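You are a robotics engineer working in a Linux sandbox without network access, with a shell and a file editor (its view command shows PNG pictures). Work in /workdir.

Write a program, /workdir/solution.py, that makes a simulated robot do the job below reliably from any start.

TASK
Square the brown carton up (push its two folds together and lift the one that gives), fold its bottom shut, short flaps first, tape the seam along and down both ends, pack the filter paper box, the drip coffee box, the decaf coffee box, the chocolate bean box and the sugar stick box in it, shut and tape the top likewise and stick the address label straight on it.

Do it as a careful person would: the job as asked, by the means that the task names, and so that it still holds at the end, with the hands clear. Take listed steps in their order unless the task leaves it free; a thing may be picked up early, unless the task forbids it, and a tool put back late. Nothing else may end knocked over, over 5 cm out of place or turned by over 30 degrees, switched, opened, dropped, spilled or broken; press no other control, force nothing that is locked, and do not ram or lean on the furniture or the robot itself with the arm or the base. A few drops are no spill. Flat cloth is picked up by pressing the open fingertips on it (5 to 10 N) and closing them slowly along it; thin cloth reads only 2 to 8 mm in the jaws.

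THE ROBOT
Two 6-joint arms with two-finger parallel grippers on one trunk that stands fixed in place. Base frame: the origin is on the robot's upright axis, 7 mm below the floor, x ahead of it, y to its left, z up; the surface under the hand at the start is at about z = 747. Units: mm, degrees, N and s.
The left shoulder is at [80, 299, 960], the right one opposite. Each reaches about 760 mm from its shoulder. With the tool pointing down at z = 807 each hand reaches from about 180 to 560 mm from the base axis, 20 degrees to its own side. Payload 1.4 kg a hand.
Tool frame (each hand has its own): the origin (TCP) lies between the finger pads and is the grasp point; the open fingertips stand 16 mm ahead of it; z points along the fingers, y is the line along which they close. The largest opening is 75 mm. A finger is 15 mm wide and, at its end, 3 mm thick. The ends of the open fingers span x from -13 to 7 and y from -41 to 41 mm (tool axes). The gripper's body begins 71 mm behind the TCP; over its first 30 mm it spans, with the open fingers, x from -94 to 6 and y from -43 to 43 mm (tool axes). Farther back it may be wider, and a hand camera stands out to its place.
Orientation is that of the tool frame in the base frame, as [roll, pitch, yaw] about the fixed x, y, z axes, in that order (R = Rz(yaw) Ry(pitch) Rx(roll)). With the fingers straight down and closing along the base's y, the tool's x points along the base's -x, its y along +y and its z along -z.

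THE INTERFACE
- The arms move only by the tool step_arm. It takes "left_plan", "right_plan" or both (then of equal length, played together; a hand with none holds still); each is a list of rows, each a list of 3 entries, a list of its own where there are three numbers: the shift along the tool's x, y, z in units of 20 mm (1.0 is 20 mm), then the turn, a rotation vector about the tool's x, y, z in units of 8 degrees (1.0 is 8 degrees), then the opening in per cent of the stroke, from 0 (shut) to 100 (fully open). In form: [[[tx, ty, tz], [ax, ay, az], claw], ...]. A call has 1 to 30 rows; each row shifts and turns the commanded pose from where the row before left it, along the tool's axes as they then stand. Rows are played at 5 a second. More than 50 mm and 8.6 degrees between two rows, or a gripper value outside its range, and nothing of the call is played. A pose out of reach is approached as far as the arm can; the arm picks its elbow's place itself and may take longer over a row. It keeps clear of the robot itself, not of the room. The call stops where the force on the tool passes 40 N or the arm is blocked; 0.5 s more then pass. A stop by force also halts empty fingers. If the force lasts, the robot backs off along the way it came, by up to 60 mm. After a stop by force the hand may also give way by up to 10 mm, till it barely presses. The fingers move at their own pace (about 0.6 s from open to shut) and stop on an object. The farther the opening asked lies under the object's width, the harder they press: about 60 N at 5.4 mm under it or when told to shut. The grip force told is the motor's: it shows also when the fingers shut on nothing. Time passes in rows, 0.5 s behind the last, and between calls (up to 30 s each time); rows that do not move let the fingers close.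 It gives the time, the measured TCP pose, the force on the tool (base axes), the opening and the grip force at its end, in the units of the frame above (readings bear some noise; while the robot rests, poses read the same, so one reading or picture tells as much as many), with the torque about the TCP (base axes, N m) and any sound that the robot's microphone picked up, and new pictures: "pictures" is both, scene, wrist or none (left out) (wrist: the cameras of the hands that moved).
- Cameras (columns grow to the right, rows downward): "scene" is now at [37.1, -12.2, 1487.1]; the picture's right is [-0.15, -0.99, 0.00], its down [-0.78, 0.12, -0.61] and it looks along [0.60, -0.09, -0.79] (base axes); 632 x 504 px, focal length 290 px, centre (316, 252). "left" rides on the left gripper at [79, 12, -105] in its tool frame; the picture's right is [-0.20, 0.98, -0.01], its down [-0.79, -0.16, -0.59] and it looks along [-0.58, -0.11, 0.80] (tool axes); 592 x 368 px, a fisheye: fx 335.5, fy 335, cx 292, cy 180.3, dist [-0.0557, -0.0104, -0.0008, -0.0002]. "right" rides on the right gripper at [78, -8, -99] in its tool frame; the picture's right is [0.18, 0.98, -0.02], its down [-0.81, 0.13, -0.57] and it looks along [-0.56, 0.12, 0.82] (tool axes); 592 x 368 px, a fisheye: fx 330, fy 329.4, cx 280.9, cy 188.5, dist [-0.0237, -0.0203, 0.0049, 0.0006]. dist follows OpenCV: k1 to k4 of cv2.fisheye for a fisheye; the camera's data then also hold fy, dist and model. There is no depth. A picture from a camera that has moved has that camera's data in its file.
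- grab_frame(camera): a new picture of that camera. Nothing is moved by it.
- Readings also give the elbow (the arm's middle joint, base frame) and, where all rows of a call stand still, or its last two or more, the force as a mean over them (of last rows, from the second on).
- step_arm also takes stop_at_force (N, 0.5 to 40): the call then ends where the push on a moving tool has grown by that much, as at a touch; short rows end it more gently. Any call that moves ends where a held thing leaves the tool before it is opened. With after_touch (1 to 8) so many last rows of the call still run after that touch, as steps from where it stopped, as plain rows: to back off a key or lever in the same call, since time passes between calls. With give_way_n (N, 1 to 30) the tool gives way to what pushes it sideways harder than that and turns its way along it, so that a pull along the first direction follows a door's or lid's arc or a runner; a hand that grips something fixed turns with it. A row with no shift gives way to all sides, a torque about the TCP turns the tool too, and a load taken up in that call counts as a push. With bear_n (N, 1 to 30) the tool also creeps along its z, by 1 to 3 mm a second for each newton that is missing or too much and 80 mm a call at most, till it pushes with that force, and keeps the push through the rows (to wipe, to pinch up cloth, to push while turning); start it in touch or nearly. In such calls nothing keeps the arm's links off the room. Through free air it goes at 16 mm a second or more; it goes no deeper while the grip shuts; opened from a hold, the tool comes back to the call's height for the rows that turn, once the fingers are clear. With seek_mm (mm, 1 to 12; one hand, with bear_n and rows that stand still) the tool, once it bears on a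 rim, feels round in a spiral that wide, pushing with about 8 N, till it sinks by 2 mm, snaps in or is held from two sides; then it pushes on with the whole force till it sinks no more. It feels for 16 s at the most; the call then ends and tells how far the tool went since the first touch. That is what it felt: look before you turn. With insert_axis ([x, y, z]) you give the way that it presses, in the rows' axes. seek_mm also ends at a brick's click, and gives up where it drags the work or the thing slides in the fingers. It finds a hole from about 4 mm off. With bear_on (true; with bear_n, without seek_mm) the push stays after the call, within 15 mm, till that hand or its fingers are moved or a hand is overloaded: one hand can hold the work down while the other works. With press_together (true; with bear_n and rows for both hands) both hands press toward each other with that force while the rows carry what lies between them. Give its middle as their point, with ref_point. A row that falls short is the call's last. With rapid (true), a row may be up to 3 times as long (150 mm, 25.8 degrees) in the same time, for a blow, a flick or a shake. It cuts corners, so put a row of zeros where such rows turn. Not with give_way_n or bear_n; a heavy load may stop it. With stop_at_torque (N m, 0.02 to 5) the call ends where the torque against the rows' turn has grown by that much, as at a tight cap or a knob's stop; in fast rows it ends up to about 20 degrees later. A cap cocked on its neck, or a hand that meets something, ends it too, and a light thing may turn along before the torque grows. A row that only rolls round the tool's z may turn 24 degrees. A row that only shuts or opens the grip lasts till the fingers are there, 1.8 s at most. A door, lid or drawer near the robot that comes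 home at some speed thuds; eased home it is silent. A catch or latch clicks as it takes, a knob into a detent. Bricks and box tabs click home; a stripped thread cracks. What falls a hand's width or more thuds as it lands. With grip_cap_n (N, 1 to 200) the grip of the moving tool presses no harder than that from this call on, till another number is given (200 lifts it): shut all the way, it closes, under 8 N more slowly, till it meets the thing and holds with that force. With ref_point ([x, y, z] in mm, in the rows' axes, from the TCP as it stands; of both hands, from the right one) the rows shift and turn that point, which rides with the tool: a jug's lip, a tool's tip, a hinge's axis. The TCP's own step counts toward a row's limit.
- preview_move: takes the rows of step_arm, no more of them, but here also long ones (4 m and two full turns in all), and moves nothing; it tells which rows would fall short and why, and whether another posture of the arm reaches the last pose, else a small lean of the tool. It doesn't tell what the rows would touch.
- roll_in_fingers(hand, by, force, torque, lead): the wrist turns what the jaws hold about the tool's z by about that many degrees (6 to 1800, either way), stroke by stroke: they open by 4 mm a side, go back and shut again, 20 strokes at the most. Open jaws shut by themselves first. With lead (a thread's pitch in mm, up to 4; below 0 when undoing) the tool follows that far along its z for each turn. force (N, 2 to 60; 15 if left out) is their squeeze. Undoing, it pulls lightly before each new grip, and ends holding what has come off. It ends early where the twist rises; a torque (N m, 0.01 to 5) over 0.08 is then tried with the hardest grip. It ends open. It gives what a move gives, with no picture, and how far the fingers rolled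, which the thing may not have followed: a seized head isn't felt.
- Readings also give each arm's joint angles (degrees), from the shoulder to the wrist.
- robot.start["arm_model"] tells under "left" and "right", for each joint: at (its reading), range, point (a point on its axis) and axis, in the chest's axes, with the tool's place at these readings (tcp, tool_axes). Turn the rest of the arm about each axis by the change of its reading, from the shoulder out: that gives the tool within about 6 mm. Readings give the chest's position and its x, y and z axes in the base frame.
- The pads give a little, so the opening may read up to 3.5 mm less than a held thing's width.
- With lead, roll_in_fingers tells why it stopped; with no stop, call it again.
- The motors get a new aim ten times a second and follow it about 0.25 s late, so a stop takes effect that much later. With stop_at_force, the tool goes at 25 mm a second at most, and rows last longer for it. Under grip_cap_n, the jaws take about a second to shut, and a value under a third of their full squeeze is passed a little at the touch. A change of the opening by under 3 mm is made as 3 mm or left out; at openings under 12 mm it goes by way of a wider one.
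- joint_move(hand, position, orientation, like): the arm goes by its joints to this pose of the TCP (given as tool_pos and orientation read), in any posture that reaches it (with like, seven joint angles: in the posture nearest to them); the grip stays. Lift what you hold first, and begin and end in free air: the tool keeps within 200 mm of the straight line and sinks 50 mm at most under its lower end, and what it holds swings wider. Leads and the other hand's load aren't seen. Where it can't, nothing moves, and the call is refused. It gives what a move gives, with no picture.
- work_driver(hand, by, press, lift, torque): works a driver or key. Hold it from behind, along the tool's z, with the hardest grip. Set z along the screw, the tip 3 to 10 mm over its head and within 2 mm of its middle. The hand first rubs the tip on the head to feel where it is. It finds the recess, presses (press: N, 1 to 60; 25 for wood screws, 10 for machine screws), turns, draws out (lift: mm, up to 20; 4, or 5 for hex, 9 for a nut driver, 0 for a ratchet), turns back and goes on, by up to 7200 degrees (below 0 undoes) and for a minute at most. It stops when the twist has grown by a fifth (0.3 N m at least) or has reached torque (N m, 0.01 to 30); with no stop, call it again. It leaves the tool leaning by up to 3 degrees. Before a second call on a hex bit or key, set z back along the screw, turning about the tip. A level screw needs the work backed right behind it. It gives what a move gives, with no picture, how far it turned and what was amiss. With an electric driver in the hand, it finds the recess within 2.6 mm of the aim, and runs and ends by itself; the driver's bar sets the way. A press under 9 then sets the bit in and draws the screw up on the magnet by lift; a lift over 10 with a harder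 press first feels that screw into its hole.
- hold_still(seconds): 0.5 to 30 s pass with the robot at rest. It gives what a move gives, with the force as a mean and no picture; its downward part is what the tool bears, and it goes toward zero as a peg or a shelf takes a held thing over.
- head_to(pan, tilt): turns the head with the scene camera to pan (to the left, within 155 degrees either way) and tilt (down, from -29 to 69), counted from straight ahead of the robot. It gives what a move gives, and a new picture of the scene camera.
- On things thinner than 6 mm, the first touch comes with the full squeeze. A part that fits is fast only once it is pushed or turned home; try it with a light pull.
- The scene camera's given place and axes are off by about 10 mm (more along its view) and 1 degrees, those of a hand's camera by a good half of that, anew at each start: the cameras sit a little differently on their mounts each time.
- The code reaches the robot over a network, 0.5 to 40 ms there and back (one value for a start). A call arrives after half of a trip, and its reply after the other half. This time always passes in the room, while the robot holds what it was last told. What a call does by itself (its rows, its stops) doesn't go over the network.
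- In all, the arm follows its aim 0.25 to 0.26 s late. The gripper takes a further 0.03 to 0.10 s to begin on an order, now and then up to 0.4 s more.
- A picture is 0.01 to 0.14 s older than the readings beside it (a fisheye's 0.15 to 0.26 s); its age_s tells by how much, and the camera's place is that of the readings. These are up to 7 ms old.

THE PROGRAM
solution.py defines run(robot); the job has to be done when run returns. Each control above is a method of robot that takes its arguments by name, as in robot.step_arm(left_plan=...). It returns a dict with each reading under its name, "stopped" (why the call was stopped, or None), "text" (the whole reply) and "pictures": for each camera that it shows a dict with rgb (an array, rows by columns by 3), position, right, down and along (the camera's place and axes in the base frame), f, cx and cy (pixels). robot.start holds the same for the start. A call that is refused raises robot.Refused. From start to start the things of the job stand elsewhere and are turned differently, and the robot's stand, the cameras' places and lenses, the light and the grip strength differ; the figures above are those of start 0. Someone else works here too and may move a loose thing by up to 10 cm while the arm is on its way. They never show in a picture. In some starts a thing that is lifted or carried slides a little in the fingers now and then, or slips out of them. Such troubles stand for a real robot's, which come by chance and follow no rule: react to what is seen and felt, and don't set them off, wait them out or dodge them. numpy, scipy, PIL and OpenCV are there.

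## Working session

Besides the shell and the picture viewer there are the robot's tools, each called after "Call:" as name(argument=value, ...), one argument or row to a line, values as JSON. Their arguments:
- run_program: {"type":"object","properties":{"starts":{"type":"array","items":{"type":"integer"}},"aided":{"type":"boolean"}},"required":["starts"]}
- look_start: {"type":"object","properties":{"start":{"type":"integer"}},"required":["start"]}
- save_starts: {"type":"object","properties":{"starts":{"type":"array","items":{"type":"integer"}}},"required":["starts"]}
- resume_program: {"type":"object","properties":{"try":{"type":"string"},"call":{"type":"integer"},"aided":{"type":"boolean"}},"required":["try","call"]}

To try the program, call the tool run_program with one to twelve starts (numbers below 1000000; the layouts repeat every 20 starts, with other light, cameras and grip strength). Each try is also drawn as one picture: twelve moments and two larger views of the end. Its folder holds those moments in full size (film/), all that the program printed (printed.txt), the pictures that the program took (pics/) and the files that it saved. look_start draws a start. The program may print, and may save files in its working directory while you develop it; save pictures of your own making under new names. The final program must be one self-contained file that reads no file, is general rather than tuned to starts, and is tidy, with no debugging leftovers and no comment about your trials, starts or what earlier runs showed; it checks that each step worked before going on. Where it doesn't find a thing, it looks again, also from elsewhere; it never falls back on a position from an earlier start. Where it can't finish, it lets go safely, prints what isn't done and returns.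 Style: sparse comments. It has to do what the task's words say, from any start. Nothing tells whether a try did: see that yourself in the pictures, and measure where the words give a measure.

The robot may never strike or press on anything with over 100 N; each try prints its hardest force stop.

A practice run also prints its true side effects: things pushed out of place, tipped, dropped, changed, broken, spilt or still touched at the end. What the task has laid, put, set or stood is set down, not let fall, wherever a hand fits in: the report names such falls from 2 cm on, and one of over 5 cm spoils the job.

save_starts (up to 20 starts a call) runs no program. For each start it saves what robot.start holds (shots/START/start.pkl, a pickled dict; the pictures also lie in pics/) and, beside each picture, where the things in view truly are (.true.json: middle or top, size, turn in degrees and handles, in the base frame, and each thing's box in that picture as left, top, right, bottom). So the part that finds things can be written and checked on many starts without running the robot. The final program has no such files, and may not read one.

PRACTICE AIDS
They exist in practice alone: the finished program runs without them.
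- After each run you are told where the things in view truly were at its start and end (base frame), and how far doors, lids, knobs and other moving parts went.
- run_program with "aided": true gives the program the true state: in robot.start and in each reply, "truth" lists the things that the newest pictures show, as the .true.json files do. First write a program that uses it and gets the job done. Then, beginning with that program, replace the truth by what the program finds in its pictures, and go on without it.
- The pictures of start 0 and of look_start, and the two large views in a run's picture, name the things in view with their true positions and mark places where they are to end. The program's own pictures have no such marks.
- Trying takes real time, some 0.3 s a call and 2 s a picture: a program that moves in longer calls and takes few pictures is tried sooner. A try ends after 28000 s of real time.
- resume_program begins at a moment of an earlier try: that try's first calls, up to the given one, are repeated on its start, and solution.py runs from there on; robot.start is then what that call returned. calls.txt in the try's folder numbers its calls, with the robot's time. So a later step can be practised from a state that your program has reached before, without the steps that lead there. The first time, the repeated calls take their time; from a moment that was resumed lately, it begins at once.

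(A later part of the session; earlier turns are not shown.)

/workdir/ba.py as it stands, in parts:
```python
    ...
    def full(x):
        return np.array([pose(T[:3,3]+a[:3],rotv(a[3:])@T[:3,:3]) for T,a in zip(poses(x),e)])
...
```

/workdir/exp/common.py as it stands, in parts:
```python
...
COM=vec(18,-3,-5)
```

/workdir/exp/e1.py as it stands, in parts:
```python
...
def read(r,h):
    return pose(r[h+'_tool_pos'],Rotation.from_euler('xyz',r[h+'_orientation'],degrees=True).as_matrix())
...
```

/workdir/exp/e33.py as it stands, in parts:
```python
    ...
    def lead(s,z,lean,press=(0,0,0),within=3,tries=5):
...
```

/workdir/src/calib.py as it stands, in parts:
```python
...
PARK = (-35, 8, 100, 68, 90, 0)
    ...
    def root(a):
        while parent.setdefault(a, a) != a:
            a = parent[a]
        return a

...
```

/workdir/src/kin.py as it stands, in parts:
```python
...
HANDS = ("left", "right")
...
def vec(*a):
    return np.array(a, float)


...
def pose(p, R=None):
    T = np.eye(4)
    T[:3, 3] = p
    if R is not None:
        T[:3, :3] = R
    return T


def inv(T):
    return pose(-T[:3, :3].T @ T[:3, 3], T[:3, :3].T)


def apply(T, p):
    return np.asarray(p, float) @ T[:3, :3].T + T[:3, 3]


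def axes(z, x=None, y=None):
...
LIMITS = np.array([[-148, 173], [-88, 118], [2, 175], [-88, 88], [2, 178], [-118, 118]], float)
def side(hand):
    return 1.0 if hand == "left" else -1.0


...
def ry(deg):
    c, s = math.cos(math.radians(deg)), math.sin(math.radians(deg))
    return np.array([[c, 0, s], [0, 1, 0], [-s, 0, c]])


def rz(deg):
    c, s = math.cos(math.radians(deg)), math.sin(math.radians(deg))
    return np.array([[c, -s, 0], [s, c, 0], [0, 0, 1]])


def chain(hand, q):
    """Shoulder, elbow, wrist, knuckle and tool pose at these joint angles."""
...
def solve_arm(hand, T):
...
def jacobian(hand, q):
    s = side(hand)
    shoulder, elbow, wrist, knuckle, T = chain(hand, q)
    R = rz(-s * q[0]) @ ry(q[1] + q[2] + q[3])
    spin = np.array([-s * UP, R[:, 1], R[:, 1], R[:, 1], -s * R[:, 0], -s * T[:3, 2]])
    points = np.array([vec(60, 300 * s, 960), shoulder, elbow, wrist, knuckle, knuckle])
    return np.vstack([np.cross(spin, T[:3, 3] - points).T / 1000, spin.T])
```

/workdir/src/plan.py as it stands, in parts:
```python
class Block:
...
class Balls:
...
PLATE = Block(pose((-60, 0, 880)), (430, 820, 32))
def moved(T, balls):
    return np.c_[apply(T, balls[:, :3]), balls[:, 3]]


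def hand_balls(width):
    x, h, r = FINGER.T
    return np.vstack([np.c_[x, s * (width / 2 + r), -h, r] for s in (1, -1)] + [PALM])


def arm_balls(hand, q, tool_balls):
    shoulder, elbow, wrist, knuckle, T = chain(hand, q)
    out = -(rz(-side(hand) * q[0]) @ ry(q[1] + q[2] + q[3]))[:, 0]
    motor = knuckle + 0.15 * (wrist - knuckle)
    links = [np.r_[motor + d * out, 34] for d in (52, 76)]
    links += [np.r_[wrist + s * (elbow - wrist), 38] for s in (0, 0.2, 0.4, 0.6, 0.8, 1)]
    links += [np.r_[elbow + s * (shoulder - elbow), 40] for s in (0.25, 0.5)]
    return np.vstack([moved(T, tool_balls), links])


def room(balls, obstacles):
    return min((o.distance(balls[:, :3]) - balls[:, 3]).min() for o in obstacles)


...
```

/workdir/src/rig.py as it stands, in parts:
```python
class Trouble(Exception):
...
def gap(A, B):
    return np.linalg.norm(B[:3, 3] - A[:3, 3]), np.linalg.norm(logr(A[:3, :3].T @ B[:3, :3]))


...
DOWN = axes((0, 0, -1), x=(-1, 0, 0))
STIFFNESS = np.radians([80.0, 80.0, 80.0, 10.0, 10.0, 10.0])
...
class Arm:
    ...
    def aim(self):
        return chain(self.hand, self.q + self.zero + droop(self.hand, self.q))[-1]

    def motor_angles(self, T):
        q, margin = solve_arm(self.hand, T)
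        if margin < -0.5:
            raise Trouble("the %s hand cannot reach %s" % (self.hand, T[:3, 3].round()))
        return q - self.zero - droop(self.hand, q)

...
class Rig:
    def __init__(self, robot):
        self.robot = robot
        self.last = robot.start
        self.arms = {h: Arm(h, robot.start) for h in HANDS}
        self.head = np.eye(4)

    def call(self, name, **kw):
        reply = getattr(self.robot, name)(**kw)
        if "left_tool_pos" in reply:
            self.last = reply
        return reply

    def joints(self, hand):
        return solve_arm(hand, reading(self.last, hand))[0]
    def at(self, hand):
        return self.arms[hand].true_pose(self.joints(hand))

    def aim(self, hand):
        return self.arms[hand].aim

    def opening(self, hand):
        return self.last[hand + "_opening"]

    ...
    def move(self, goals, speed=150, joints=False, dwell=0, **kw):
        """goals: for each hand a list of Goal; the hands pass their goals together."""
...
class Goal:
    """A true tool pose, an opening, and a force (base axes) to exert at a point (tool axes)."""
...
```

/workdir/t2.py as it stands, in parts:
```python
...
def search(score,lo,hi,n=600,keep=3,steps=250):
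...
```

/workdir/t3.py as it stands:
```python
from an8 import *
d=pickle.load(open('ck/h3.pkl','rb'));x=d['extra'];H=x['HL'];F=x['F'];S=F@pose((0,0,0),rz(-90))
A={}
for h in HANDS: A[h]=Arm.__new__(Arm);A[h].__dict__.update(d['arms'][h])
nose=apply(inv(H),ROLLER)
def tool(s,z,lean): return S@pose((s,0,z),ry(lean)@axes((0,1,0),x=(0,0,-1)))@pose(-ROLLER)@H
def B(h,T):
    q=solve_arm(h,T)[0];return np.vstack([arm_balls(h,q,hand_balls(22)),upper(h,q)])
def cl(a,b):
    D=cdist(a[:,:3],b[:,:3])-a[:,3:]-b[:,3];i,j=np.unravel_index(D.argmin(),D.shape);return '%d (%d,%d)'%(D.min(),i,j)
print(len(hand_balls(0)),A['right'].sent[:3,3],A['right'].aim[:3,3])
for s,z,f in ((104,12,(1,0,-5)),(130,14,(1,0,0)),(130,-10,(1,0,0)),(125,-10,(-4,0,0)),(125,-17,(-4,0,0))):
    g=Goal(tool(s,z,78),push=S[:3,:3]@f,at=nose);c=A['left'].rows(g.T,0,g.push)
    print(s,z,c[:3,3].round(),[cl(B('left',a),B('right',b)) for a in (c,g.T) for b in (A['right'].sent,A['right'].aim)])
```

View /workdir/v/a.png

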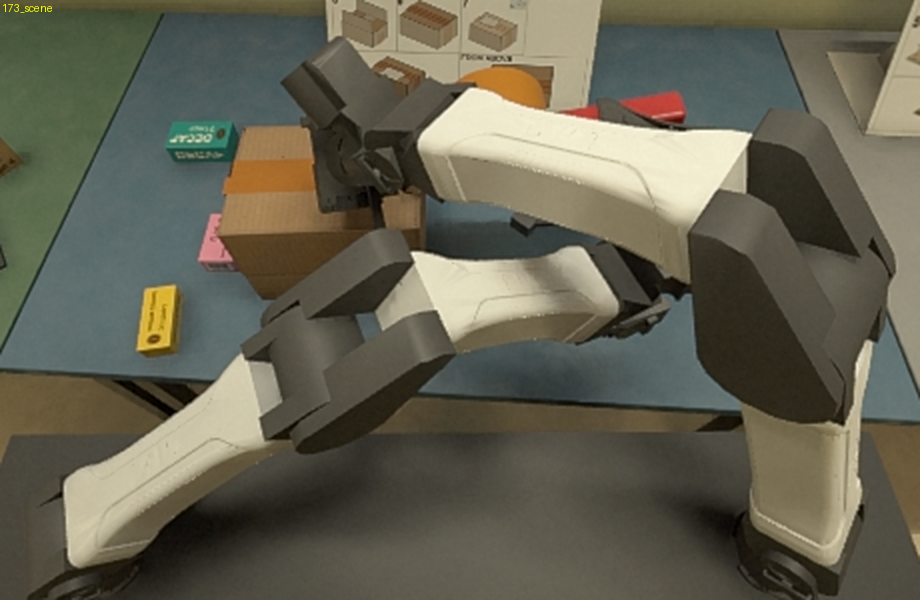

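```bash
cd /workdir && python3 - <<'E'
s=open('src/plan.py').read()
s=s.replace("""    links += [np.r_[wrist + s * (elbow - wrist), 38] for s in (0, 0.2, 0.4, 0.6, 0.8, 1)]
    links += [np.r_[elbow + s * (shoulder - elbow), 40] for s in (0.25, 0.5)]
""","""    crank = elbow - 60 * (rz(-side(hand) * q[0]) @ ry(q[1] + q[2]))[:, 0]
    links += [np.r_[wrist + s * (crank - wrist), r] for s, r in ((0, 38), (0.2, 35), (0.4, 35), (0.6, 44), (0.8, 48))]
    links += [np.r_[elbow + s * (shoulder - elbow), r] for s, r in ((0, 50), (0.25, 42), (0.5, 42))]
""")
open('src/plan.py','w').write(s)
E
python3 t3.py; tail -4 runs/051_start0/calls.txt | cut -c1-400
```

```text
48 [339.59  53.9  850.7 ] [381.2  110.45 932.22]
104 12 [ 434. -185. 1023.] ['7 (53,52)', '26 (53,52)', '5 (53,52)', '24 (54,51)']
130 14 [ 434. -210. 1044.] ['8 (53,52)', '27 (53,52)', '12 (53,52)', '30 (54,51)']
130 -10 [ 434. -210. 1015.] ['18 (53,52)', '35 (54,51)', '20 (54,52)', '36 (54,51)']
125 -10 [ 445. -179. 1025.] ['4 (53,52)', '25 (54,51)', '18 (54,52)', '33 (54,51)']
125 -17 [ 446. -181. 1000.] ['13 (53,52)', '28 (54,51)', '19 (54,52)', '35 (54,51)']
138 322.1 s step_arm
139 323.2 s step_arm
140 323.9 s step_arm
141 324.6 s joint_move
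```

```bash
cd /workdir
cat > an11.py <<'E'
from dev import *
from t2 import search
from multiprocessing import Pool
ROLLER=vec(140,-47,0);COM=vec(18,-3,-5)
GUN=np.array([[x,-18,0,18] for x in range(-140,-20,25)]+[[31+35*math.cos(a),12+35*math.sin(a),0,32] for a in np.arange(0,6.28,0.8)]+[[110,-30,0,28],[140,-47,15,14],[140,-47,-15,14]],float)
MAST=Block(pose((-20,0,1200)),(80,80,700))
def upper(h,q):
    sh,el=chain(h,q)[:2];return np.array([np.r_[sh+k*(el-sh),45] for k in (-0.15,0.05,0.25)])
def cmd(h,q,T,f,at): return q+jacobian(h,q).T@np.r_[f,np.cross(T[:3,:3]@at/1000,f)]/STIFFNESS
def B(h,q,w): return np.vstack([arm_balls(h,q,w),upper(h,q)])
HB=hand_balls(22);RB=hand_balls(0)
def job(a):
    th,x,y,yaw,top=a
    H=pose((-73,-18,0),ry(th));nose=apply(inv(H),ROLLER);F=pose((x,y,top),rz(yaw));S=F@pose((0,0,0),rz(-90))
    def tool(s,z,lean): return S@pose((s,0,z),ry(lean)@axes((0,1,0),x=(0,0,-1)))@pose(-ROLLER)@H
    sets=[]
    for lean in range(50,96,5):
        O=[];m=99
        for s,z,f in ((130,14,(0,0,0)),(125,-14,(-4,0,0)),(128,-45,(-4,0,0))):
            T=tool(s,z,lean);q,k=solve_arm('left',T)
            O+=[B('left',q,HB),moved(T@inv(H),GUN),B('left',cmd('left',cmd('left',q,T,vec(0,0,4.6),apply(inv(H),COM)),T,S[:3,:3]@f,nose),HB)[32:]]
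            m=min(m,4*k,room(O[-3][:-6],[PLATE,MAST]))
        if m>15: sets.append((lean,m,Balls(np.vstack(O))))
    if not sets: return 0,[]
    body=Block(F@pose((0,0,-100)),(157,227,200))
    def sc(v):
        lean,m,O=sets[min(int(v[0]),len(sets)-1)]
        T=pose(apply(F,(v[1],v[2],0)),rz(v[3])@ry(v[4])@rz(v[5])@DOWN)@pose((0,0,-16));q,k=solve_arm('right',T)
        if k<0: return k-50
        b=B('right',q,RB);c=cmd('right',q,T,vec(0,0,-8),vec(0,0,16))
        return min(m,4*k,room(b,[O])-10,room(B('right',c,RB)[32:],[O]),6*room(np.vstack([b[8:16],b[24:]]),[body]))
    f,v=search(sc,(0,-60,-85,-220,0,-180),(len(sets),65,95,-40,80,180),1000,4,250)
    return round(f),[[s[0] for s in sets][min(v[0],len(sets)-1)]]+v[1:]
if __name__=='__main__':
    J=[(th,x,y,yaw,top) for th in (-12,-4) for x in (415,445,475) for y in (100,140,180) for yaw in (8,0,-8,-16) for top in (915,843)]
    res=Pool(2).map(job,J);pickle.dump(dict(zip(J,res)),open('v/an11.pkl','wb'))
    for i in range(0,len(J),8): print(J[i][:3],*['%3d:%3d,%3d'%(J[k][3],res[k][0],res[k+1][0]) for k in range(i,i+8,2)],res[i+2][1],res[i+3][1])
E
time python3 an11.py
```

```text
(-12, 415, 100)   8: 22, 32   0: 30, 26  -8: 20,  0 -16: 15,  0 [85, -32, 17, -125, 39, 180] [75, -53, -30, -147, 24, 155]
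(-12, 415, 140)   8: 38, 31   0: 28, 19  -8: 19, -4 -16: 15,  0 [85, -31, 13, -117, 47, 157] [85, -60, -12, -130, 21, 120]
(-12, 415, 180)   8: 22, 28   0: 22, 19  -8: 18,-12 -16: 14,  0 [95, -32, 29, -101, 52, 149] [85, -60, 25, -84, 52, 130]
(-12, 445, 100)   8: 18, 29   0: 42, 38  -8: 24, 17 -16: 17,  1 [85, -25, -27, -153, 36, 169] [75, -15, 6, -134, 36, 151]
(-12, 445, 140)   8: 31, 24   0: 40, 30  -8: 22, 12 -16: 17,  0 [95, -55, 17, -104, 40, 134] [95, -24, 56, -101, 53, 134]
(-12, 445, 180)   8: 24, 30   0: 25, 26  -8: 21,  2 -16: 13,  0 [85, -53, -59, -131, 32, 164] [95, -48, -77, -145, 20, 169]
(-12, 475, 100)   8:  1, 13   0: 29, 33  -8: 37, 34 -16: 24, -5 [80, -52, -16, -124, 38, 157] [70, -28, 12, -118, 40, 144]
(-12, 475, 140)   8: 20, 22   0: 39, 39  -8: 34, 29 -16: 15, -5 [95, -46, -4, -121, 39, 156] [90, -49, -22, -122, 28, 152]
(-12, 475, 180)   8: 28, 21   0: 26, 26  -8: 29, 24 -16:  9,-10 [95, -51, -55, -132, 38, 163] [95, -37, -71, -136, 26, 175]
(-4, 415, 100)   8:  1, 17   0: 27, 30  -8: 12,  5 -16: 16,  2 [75, -43, 18, -127, 41, 158] [75, -30, -14, -138, 33, 153]
(-4, 415, 140)   8: 25, 26   0: 29, 21  -8: 18,  0 -16: 18,  4 [90, 5, 35, -125, 53, 137] [80, -40, -21, -165, 16, 114]
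(-4, 415, 180)   8: 26, 28   0: 25, 20  -8: 17,-13 -16: 16,  8 [95, -36, -78, -156, 32, 176] [85, -58, 23, -84, 53, 135]
(-4, 445, 100)   8:  0, 15   0: 20, 27  -8: 28, 14 -16: 18, -1 [65, -51, -24, -164, 26, 119] [70, -60, -15, -109, 37, 148]
(-4, 445, 140)   8: 16, 22   0: 44, 34  -8: 26, 15 -16: 19,  4 [95, -53, 25, -106, 43, 137] [85, -27, 32, -110, 43, 127]
(-4, 445, 180)   8: 27, 17   0: 27, 25  -8: 21,  8 -16: 14,-12 [95, -47, -66, -143, 25, 161] [95, -28, -74, -160, 36, 179]
(-4, 475, 100)   8:  0,  0   0: 13, 24  -8: 37, 35 -16: 18, -2 [60, -40, -68, -158, 33, 179] [65, -59, -59, -151, 26, 180]
(-4, 475, 140)   8: -1, 11   0: 37, 33  -8: 36, 28 -16: 17, -5 [90, -35, -44, -142, 35, 179] [80, -42, -62, -143, 26, -180]
(-4, 475, 180)   8: 26, 23   0: 28, 31  -8: 29, 22 -16: 16,  0 [95, -35, -69, -145, 38, 180] [95, -47, -77, -156, 25, 174]
real	0m43.956s
user	1m26.252s
sys	0m0.084s
```

```bash
cd /workdir && cat src/calib.py; cat dev.py
```

```text
SURVEY = [(-6, 10, 98, 74, 62, -47), (3, -15, 111, 70, 89, -76), (10, 38, 70, 80, 88, -90), (38, 30, 84, 60, 115, -40),
          (30, 4, 125, 23, 68, -38), (29, 24, 98, 36, 112, 16), (43, 42, 57, 72, 101, 66), (44, 32, 82, 47, 98, 94),
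          (18, 10, 92, 66, 66, 60), (13, -5, 108, 68, 105, 73), (12, -4, 130, 24, 95, 2)]
PARK = (-35, 8, 100, 68, 90, 0)
FINGERTIPS = np.array([[4.6, -39.1, 16], [4.6, 39.3, 16]])


def find_fingertips(views, mount):
    """Pixels of the two open fingertips: what stays dark in all of a hand's pictures."""
    mean = cv2.resize(np.mean([v.rgb.mean(2) for v in views], 0), None, fx=4, fy=4, interpolation=cv2.INTER_CUBIC)
    eye = copy.copy(views[0])
    eye.T = mount
    found = []
    for tip in FINGERTIPS:
        end, root = (eye.project([tip, tip + (0, 0, -22)]) + 0.5) * 4 - 0.5
        way = unit(end - root)
        x0, y0 = np.maximum(end - 200, 0).astype(int)
        patch = mean[y0:y0 + 400, x0:x0 + 400]
        rows, cols = np.indices(patch.shape)
        grid = np.dstack([cols + x0, rows + y0])
        near = np.linalg.norm(grid - root, axis=2) < 70
        dark = np.percentile(patch[near], 15)
        for reach in (140, 24):
            around = (np.linalg.norm(grid - end - way * reach, axis=2) < reach * 0.7)
            level = (dark + np.median(patch[around])) / 2
            labels = cv2.connectedComponents(cv2.morphologyEx((patch < level).astype(np.uint8), cv2.MORPH_OPEN,
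                                                              np.ones((7, 7), np.uint8)))[1]
            inside = labels[near & (labels > 0)]
            if not len(inside):
                return None
            finger = grid[labels == np.bincount(inside).argmax()]
            along = finger @ way
            end = finger[along > along.max() - 8].mean(0) + 3.5 * way
            dark = np.median(patch[np.linalg.norm(grid - end + way * 36, axis=2) < 8])
        found.append((end + 0.5) / 4 - 0.5)
    return np.array(found)


def feature_tracks(views):
    sift = cv2.SIFT_create(1500, contrastThreshold=0.015)
    masks = {"scene": None}
    for h in HANDS:
        stack = np.array([cv2.GaussianBlur(v.rgb, (0, 0), 2) for v in views if v.camera == h], np.float32)
        change = stack.std(0).max(2)
        masks[h] = cv2.erode((change > 0.4 * np.median(change)).astype(np.uint8), np.ones((9, 9), np.uint8))
    found = []
    for v in views:
        points, marks = sift.detectAndCompute(cv2.cvtColor(v.rgb, cv2.COLOR_RGB2GRAY), masks[v.camera])
        rays = v.rays(np.array([p.pt for p in points]) - 0.25) @ v.T[:3, :3]
        found.append((rays, np.sqrt(marks / marks.sum(1, keepdims=True))))
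    parent = {}

    def root(a):
        while parent.setdefault(a, a) != a:
            a = parent[a]
        return a

    for i, (rays_i, marks_i) in enumerate(found):
        for j, (rays_j, marks_j) in enumerate(found[:i]):
            likeness = marks_i @ marks_j.T
            b = likeness.argmax(1)
            best = np.partition(likeness, -2, axis=1)[:, -2:]
            a = np.flatnonzero((likeness.argmax(0)[b] == np.arange(len(b))) & (1 - best[:, 1] < 0.6 * (1 - best[:, 0])))
            if len(a) < 10:
                continue
            p, q = rays_i[a], rays_j[b[a]]
            fits = cv2.findEssentialMat(p[:, :2] / p[:, 2:], q[:, :2] / q[:, 2:], np.eye(3), cv2.RANSAC, 0.995, 0.003, 200)[1]
            if fits is not None and np.count_nonzero(fits) >= 10:
                for k in a[fits[:, 0] > 0]:
                    parent[root((i, k))] = root((j, b[k]))
    groups = {}
    for key in list(parent):
        groups.setdefault(root(key), []).append(key)
    groups = [g for g in groups.values() if len(g) >= 3 and len({v for v, _ in g}) == len(g)]
    if len(groups) < 40:
        raise Trouble("the cameras see too little to be calibrated")
    seen = [(k, v, found[v][0][i]) for k, g in enumerate(groups) for v, i in g]
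    return [np.array(column) for column in zip(*seen)]


def summed(index, values, n):
    out = np.zeros((n,) + values.shape[1:])
    np.add.at(out, index, values)
    return out


def bundle_adjust(tracks, poses, extra, spread):
    """Parameters x of poses(x) that make the tracked rays meet; extra(x) adds residuals."""
    k, v, ray = tracks
    x = np.zeros(len(spread))
    nv, n = len(poses(x)), k.max() + 1
    slack = np.zeros((nv, 6))
    prior = np.r_[spread, np.tile([0.4, 0.4, 0.4, 0.08, 0.08, 0.08], nv)] ** 2
    across = np.cross([0, 1, 0], ray)
    across /= np.linalg.norm(across, axis=1, keepdims=True)
    basis = 320 * np.stack([across, np.cross(ray, across)], 1)

    def cameras(x):
        return np.array([pose(T[:3, 3] + a[:3], rotv(a[3:]) @ T[:3, :3]) for T, a in zip(poses(x), slack)])

    T = cameras(x)
    d, o = np.einsum("nij,nj->ni", T[v, :3, :3], ray), T[v, :3, 3]
    M = np.eye(3) - d[:, :, None] * d[:, None, :]
    X = np.linalg.solve(summed(k, M + 1e-4 * np.eye(3), n),
                        summed(k, np.einsum("nij,nj->ni", M, o) + 1e-4 * (o + 600 * d), n)[..., None])[..., 0]
    for step, scale in enumerate((40, 30, 30, 20, 15, 10, 8, 6, 4, 3, 2, 2, 1.5, 1, 1, 0.7, 0.7, 0.7, 0.7, 0.7)):
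        T, more = cameras(x), extra(x)
        if step % 5 == 0:
            G, E = np.zeros((6 * nv, len(x))), np.zeros((len(more), len(prior)))
            for i, small in enumerate(1e-3 * np.diag(spread)):
                S = cameras(x + small)
                G[:, i] = np.c_[S[:, :3, 3] - T[:, :3, 3], logr(S[:, :3, :3] @ T[:, :3, :3].mT)].ravel() / small[i]
                E[:, i] = (extra(x + small) - more) / small[i]
            G = np.c_[G, np.eye(6 * nv)]
        far = np.linalg.norm(X[k] - T[v, :3, 3], axis=1)
        d = (X[k] - T[v, :3, 3]) / far[:, None]
        B = basis @ T[v, :3, :3].mT
        r = np.einsum("nij,nj->ni", B, d)
        miss = np.linalg.norm(r, axis=1)
        w = (np.einsum("nij,nj,ni->n", T[v, :3, :3], ray, d) > 0) / (1 + (miss / scale) ** 2) / max(0.5, scale / 2) ** 2
        JX = B @ (np.eye(3) - d[:, :, None] * d[:, None, :]) / far[:, None, None]
        JC = np.concatenate([-JX, np.radians(np.cross(B, d[:, None, :]))], 2)
        wX, wC = w[:, None, None] * JX.mT, w[:, None, None] * JC.mT
        A = np.linalg.inv(summed(k, wX @ JX, n) + np.eye(3) / 200 ** 2)
        gX = summed(k, wX @ r[..., None], n)
        W = np.zeros((n, nv, 6, 3))
        W[k, v] = wC @ JX
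        W = W.reshape(n, 6 * nv, 3)
        H = block_diag(*summed(v, wC @ JC, nv)) - np.hstack(W @ A) @ np.hstack(W).T
        g = summed(v, wC @ r[..., None], nv).ravel() - (W @ A @ gX).sum(0).ravel()
        wE = E.T / (1 + (more / (3 * scale)) ** 2)
        change = -np.linalg.solve(G.T @ H @ G + wE @ E + np.diag(1 / prior),
                                  G.T @ g + wE @ more + np.r_[x, slack.ravel()] / prior)
        x += change[:len(x)]
        slack += change[len(x):].reshape(nv, 6)
        X -= (A @ (gX + W.mT @ (G @ change)[:, None]))[..., 0]
    return x, cameras(x), X[np.bincount(k, miss < 1, n) >= 4], np.median(miss)


def fit_calibration(rig, views):
    mounts = {h: rig.arms[h].mount for h in HANDS}
    own = {h: [v for v in views if v.camera == h] for h in HANDS}
    tips = {h: find_fingertips(own[h], mounts[h]) for h in HANDS}
    part = {"left": slice(6, 18), "right": slice(18, 30)}
    bent = [v.camera != "scene" and v.q + droop(v.camera, v.q) - BACKLASH * v.heading for v in views]

    def poses(x):
        return [v.given @ nudge(x) if v.camera == "scene" else
                chain(v.camera, q + x[part[v.camera]][6:])[-1] @ mounts[v.camera] @ nudge(x[part[v.camera]])
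                for v, q in zip(views, bent)]

    def fingertips(x):
        out = [np.zeros(1)]
        for h in HANDS:
            if tips[h] is not None:
                eye = copy.copy(own[h][0])
                eye.T = mounts[h] @ nudge(x[part[h]])
                out.append((eye.project(FINGERTIPS) - tips[h]).ravel())
        return np.concatenate(out)

    spread = np.array([6, 6, 10, 0.7, 0.7, 0.7] + [4, 4, 7, 0.7, 0.7, 0.7, 1, 1, 1, 2, 2, 2] * 2)
    x, cameras, points, miss = bundle_adjust(feature_tracks(views), poses, fingertips, spread)
    if miss > 1.0:
        raise Trouble("the cameras' pictures do not agree")
    for h in HANDS:
        rig.arms[h].mount = mounts[h] @ nudge(x[part[h]])
        rig.arms[h].zero = x[part[h]][6:]
    for v, T in zip(views, cameras):
        v.T = T
    rig.head = inv(views[-1].given) @ views[-1].T
    note("calibration", x, "miss", miss, "tips", fingertips(x), len(points))
    return points


def survey(rig):
    """Pictures from many postures, for calibrating the joints' zeros and the cameras' mounts."""
    for h in HANDS:
        rig.go(h, chain(h, vec(*PARK))[-1], STROKE, joints=True, speed=200)
    views = []
    for pan, tilt in ((25, 45), (-25, 45), (0, 56)):
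        rig.call("head_to", pan=pan, tilt=tilt)
        views.append(rig.look("scene"))
    for h in HANDS:
        for q in SURVEY:
            rig.go(h, chain(h, vec(*q))[-1], joints=True, speed=200, dwell=2)
            views.insert(0, rig.look(h))
        rig.go(h, chain(h, vec(*PARK))[-1], joints=True, speed=200)
    return views
import sys,pickle,json,glob,os
for f in open('/workdir/src/ORDER').read().split():
    exec(open(f'/workdir/src/{f}.py').read())
from PIL import Image
np.set_printoptions(precision=2,suppress=True,linewidth=200)
def load(png):
    d=json.load(open(png[:-4]+'.json'));d['rgb']=np.array(Image.open(png).convert('RGB'));return View(d)
def tile(ims,cols,out='/workdir/v/a.png'):
    h=max(i.shape[0] for i in ims);w=max(i.shape[1] for i in ims)
    cols=min(cols,len(ims))
    W=np.zeros((h*((len(ims)+cols-1)//cols),w*cols,3),np.uint8)
    for k,i in enumerate(ims):
        if i.ndim==2:i=np.dstack([i]*3)
        W[(k//cols)*h:(k//cols)*h+i.shape[0],(k%cols)*w:(k%cols)*w+i.shape[1]]=i
    Image.fromarray(W).save(out)

def note(*a): print(*a)
class FakeRobot:
    def __init__(s,n): s.start=pickle.load(open(f'/workdir/shots/{n}/start.pkl','rb'))
def load_views(f):
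    out=[]
    for d in pickle.load(open(f,'rb')):
        v=View.__new__(View);v.__dict__.update(d);out.append(v)
    return out
def true_things(s):
    return {t['name']:t for c in ('scene','left','right') for t in json.load(open(f'/workdir/shots/{s}/pics/000_{c}.true.json'))['things']}

def ortho(v,F,xr,yr,z,s=3,grid=20):
    X,Y=np.meshgrid(np.arange(xr[0],xr[1],1/s),np.arange(yr[1],yr[0],-1/s))
    P=apply(F,np.dstack([X,Y,np.full_like(X,z)]))
    uv=v.project(P).astype(np.float32)
    im=cv2.remap(v.rgb,uv[...,0],uv[...,1],cv2.INTER_CUBIC)
    im=(255*(im/255.)**0.7).astype(np.uint8)
    if grid:
        for x in range(-(-xr[0]//grid)*grid,xr[1],grid):
            cv2.putText(im,str(x),(int((x-xr[0])*s)-10,10),0,0.35,(255,255,0))
            for y in range(-(-yr[0]//grid)*grid,yr[1],grid):
                cv2.circle(im,(int((x-xr[0])*s),int((yr[1]-y)*s)),1,(0,255,0),-1)
                cv2.putText(im,str(y),(0,int((yr[1]-y)*s)+4),0,0.35,(255,255,0))
    return im
```

```bash
cd /workdir && mkdir -p old && cp -r src exp old/ && cat > src/plan.py <<'E'


NOTHING = np.zeros((0, 4))


class Block:
    def __init__(self, T, size):
        self.T, self.size = T, np.asarray(size, float)

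    def corners(self):
        return apply(self.T, (np.indices((2, 2, 2)).reshape(3, 8).T - 0.5) * self.size)

    def balls(self, step=35):
        grid = np.meshgrid(*[np.linspace(-s / 2, s / 2, 2 + int(s / step)) for s in self.size])
        return np.c_[apply(self.T, np.reshape(grid, (3, -1)).T), np.zeros(grid[0].size)]


class Solids:
    """Blocks and balls to keep clear of."""

    def __init__(self, blocks, balls=NOTHING):
        self.blocks, self.balls = list(blocks), balls
        self.axes = np.hstack([np.zeros((3, 0))] + [b.T[:3, :3] for b in blocks])
        self.middle = np.ravel([b.T[:3, 3] @ b.T[:3, :3] for b in blocks])
        self.half = np.ravel([b.size / 2 for b in blocks])

    def gaps(self, balls):
        near = np.full(len(balls), 1e3)
        if self.blocks:
            d = (np.abs(balls[:, :3] @ self.axes - self.middle) - self.half).reshape(len(balls), -1, 3)
            near = (np.sqrt((np.maximum(d, 0) ** 2).sum(2)) + np.minimum(d.max(2), 0)).min(1)
        if len(self.balls):
            near = np.minimum(near, (cdist(balls[:, :3], self.balls[:, :3]) - self.balls[:, 3]).min(1))
        return near - balls[:, 3]

    def room(self, balls):
        return self.gaps(balls).min()


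FINGER = np.array([[5, -14, 2], [-2, -14, 2], [5, -5, 2.5], [-9, -5, 2.5], [4, 5, 3], [-19, 5, 3], [3, 20, 4],
                   [-14, 20, 4], [-32, 20, 4], [0, 38, 7], [-25, 38, 7], [-50, 40, 7], [-6, 58, 13], [-30, 58, 13],
                   [-58, 58, 13], [-85, 61, 12]], float)
PALM = np.array([[x, y, -79, 11] for x in (-4, -44, -84) for y in (-33, 0, 33)]
                + [[-44, 0, -z, 31] for z in (105, 135, 166)]
                + [[-83, 0, -100, 14], [15, 0, -122, 9], [50, 0, -122, 9], [87, 0, -116, 26]], float)
TRUNK = [Block(pose((-60, 0, 880)), (430, 820, 32)), Block(pose((-20, 0, 1200)), (80, 80, 700))]


def moved(T, balls):
    return np.column_stack([apply(T, balls[:, :3]), balls[:, 3]])


def hand_balls(width):
    """Balls that fill a hand, from the fingertips back."""
    x, h, r = np.repeat(FINGER, 2, axis=0).T
    return np.vstack([np.c_[x, np.resize([1, -1], len(x)) * (width / 2 + r), -h, r], PALM])


def arm_balls(hand, q, tool_balls, whole=False):
    shoulder, elbow, wrist, knuckle, T = chain(hand, q)
    plane = rz(-side(hand) * q[0])
    motor = knuckle + 0.15 * (wrist - knuckle) - np.outer((52, 76), plane @ ry(q[1] + q[2] + q[3])[:, 0])
    fore = wrist + np.outer((0, 0.2, 0.4, 0.6, 0.8), elbow - 60 * plane @ ry(q[1] + q[2])[:, 0] - wrist)
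    upper = elbow + np.outer((0, 0.25, 0.5, 0.72, 0.94, 1.15), shoulder - elbow)
    links = np.column_stack([np.vstack([motor, fore, upper]), (34, 34, 38, 35, 35, 44, 48, 50, 44, 44, 46, 46, 46)])
    return np.vstack([moved(T, tool_balls), links if whole else links[:-3]])


def ease(hand, T, tool_balls, solids):
    """How far (mm) a pose is from the joints' limits, from the solids and from the arm's own root."""
    q, margin = solve_arm(hand, T)
    if margin < 0:
        return margin - 100
    balls = arm_balls(hand, q, tool_balls, whole=True)
    return min(3 * margin, solids.room(balls[:-3]), Solids([], balls[-6:]).room(balls[:len(tool_balls)]))


def search(score, low, high, enough=np.inf, samples=300, seeds=()):
    """The best score within the bounds, and where: random samples, then hill climbing from the best."""
    dice = np.random.default_rng(0)
    low, high = np.array(low, float), np.array(high, float)
    starts = [np.array(s, float) for s in seeds] + list(dice.uniform(low, high, (samples, len(low))))
    found = []
    for best, v in sorted(((score(v), v) for v in starts), key=lambda o: -o[0])[:4]:
        for step in 0.15 * np.geomspace(1, 0.05, 40 * len(low)):
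            if best >= enough:
                return best, v
            u = np.clip(v + dice.normal(0, step * (high - low)) * (dice.random(len(low)) < 0.6), low, high)
            value = score(u)
            if value > best:
                best, v = value, u
        found.append((best, v))
    return max(found, key=lambda o: o[0])


def route(hand, a, b, tool_balls, solids, margin=25):
    """Joint-space way from a to b that keeps clear; near its ends it may be as tight as they are."""
    ends = [(chain(hand, q)[-1], solids.room(arm_balls(hand, q, tool_balls)) - 2) for q in (a, b)]
    weights = vec(1.3, 1.3, 1, 0.8, 0.7, 0.6)

    def free(p, q):
        n = 2 + int(np.abs((q - p) * weights).max() / 2.5)
        for s in sorted(np.linspace(0, 1, n), key=lambda s: abs(s - 0.5)):
            T = chain(hand, p + s * (q - p))[-1]
            need = min([margin] + [c + 0.15 * np.dot(gap(T, E), (1, 2)) for E, c in ends])
            balls = arm_balls(hand, p + s * (q - p), tool_balls, whole=True)
            if solids.room(balls[:-3]) < need or Solids([], balls[-6:]).room(balls[:len(tool_balls)]) < 0:
                return False
        return True

    if free(a, b):
        return [b]
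    dice = np.random.default_rng(0)
    low, high = np.maximum(LIMITS[:, 0], (-70, -45, 30, -80, 0, -118)) + 4, LIMITS[:, 1] - 4
    trees = [[[a]], [[b]]]
    for attempt in range(2500):
        grown, other = trees[attempt % 2], trees[1 - attempt % 2]
        stem = grown[dice.integers(len(grown)) if attempt > 20 else 0]
        q = stem[-1] + dice.choice((0.3, 1, 1)) * (dice.uniform(0, 0.5) * (other[0][0] - stem[-1])
                                                   + dice.normal((0, -6, -4, 0, 0, 0), 12))
        q = np.clip(q, low, high)
        if not free(stem[-1], q):
            continue
        grown.append(stem + [q])
        for twig in sorted(other, key=lambda t: np.linalg.norm((t[-1] - q) * weights))[:2]:
            if free(q, twig[-1]):
                way = (grown[-1] + twig[::-1])[::-1 if attempt % 2 else 1]
                short, i = [], 0
                while i < len(way) - 1:
                    i = next(j for j in range(len(way) - 1, i, -1) if j == i + 1 or free(way[i], way[j]))
                    short.append(way[i])
                return short
    raise Trouble("the %s arm finds no free way" % hand)


def tip(p, R):
    """The tool pose that has the fingertips at p."""
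    return pose(p, R) @ pose((0, 0, -16))


def raised(T, z):
    return pose((0, 0, z)) @ T


def slant(bearing, tilt, spin):
    """Tool axes: fingers down, the camera turned by spin from the robot's side, then tipped toward a bearing."""
    return rz(bearing) @ ry(-tilt) @ rz(spin - bearing) @ DOWN


def heading(T):
    return math.degrees(math.atan2(T[1, 0], T[0, 0]))


class Cell(Rig):
    """The robot among the things that it knows of."""

    def __init__(self, robot):
        super().__init__(robot)
        self.table = None
        self.blocks = {"trunk": TRUNK}
        self.held = {h: NOTHING for h in HANDS}

    def solids(self, *skip, beside=None):
        blocks = [b for name, group in self.blocks.items() if name not in skip for b in group]
        if beside is None:
            return Solids(blocks)
        other = HANDS[1 - HANDS.index(beside)]
        return Solids(blocks, arm_balls(other, solve_arm(other, self.at(other))[0], self.tool_balls(other), whole=True))

    def tool_balls(self, hand, width=0):
        return np.vstack([hand_balls(max(self.opening(hand), width)), self.held[hand]])

    def hold(self, hand, balls=NOTHING, weight=0.0, middle=(0, 0, 0)):
        self.held[hand], self.arms[hand].load = balls, (weight, np.array(middle, float))

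    def travel(self, hand, T, width=None, speed=200, **kw):
        self.arms[hand].motor_angles(T)
        way = route(hand, solve_arm(hand, self.aim(hand))[0], solve_arm(hand, T)[0], self.tool_balls(hand, width or 0),
                    self.solids(beside=hand))
        return self.move({hand: [Goal(chain(hand, q)[-1], width) for q in way]}, joints=True, speed=speed, **kw)

    def rest(self, *hands):
        for h in hands or HANDS:
            T = chain(h, vec(*PARK))[-1]
            if gap(T, self.aim(h))[0] > 15:
                self.travel(h, T)
E
python3 - <<'E'
s=open('/workdir/src/rig.py').read()
s=s.replace("""        self.head = np.eye(4)

    def call(self, name, **kw):
        reply = getattr(self.robot, name)(**kw)
""","""        self.head = np.eye(4)
        self.heard = []

    def call(self, name, **kw):
        reply = getattr(self.robot, name)(**kw)
        for line in reply["text"].splitlines():
            if line.startswith("heard: "):
                self.heard += line[7:].split(", ")
""")
open('/workdir/src/rig.py','w').write(s)
E
grep -n "heard" -r runs/051_start0/log.txt | head -2
```

```text
17:  !call 114  heard: rip
19:  !call 115  heard: rip
```

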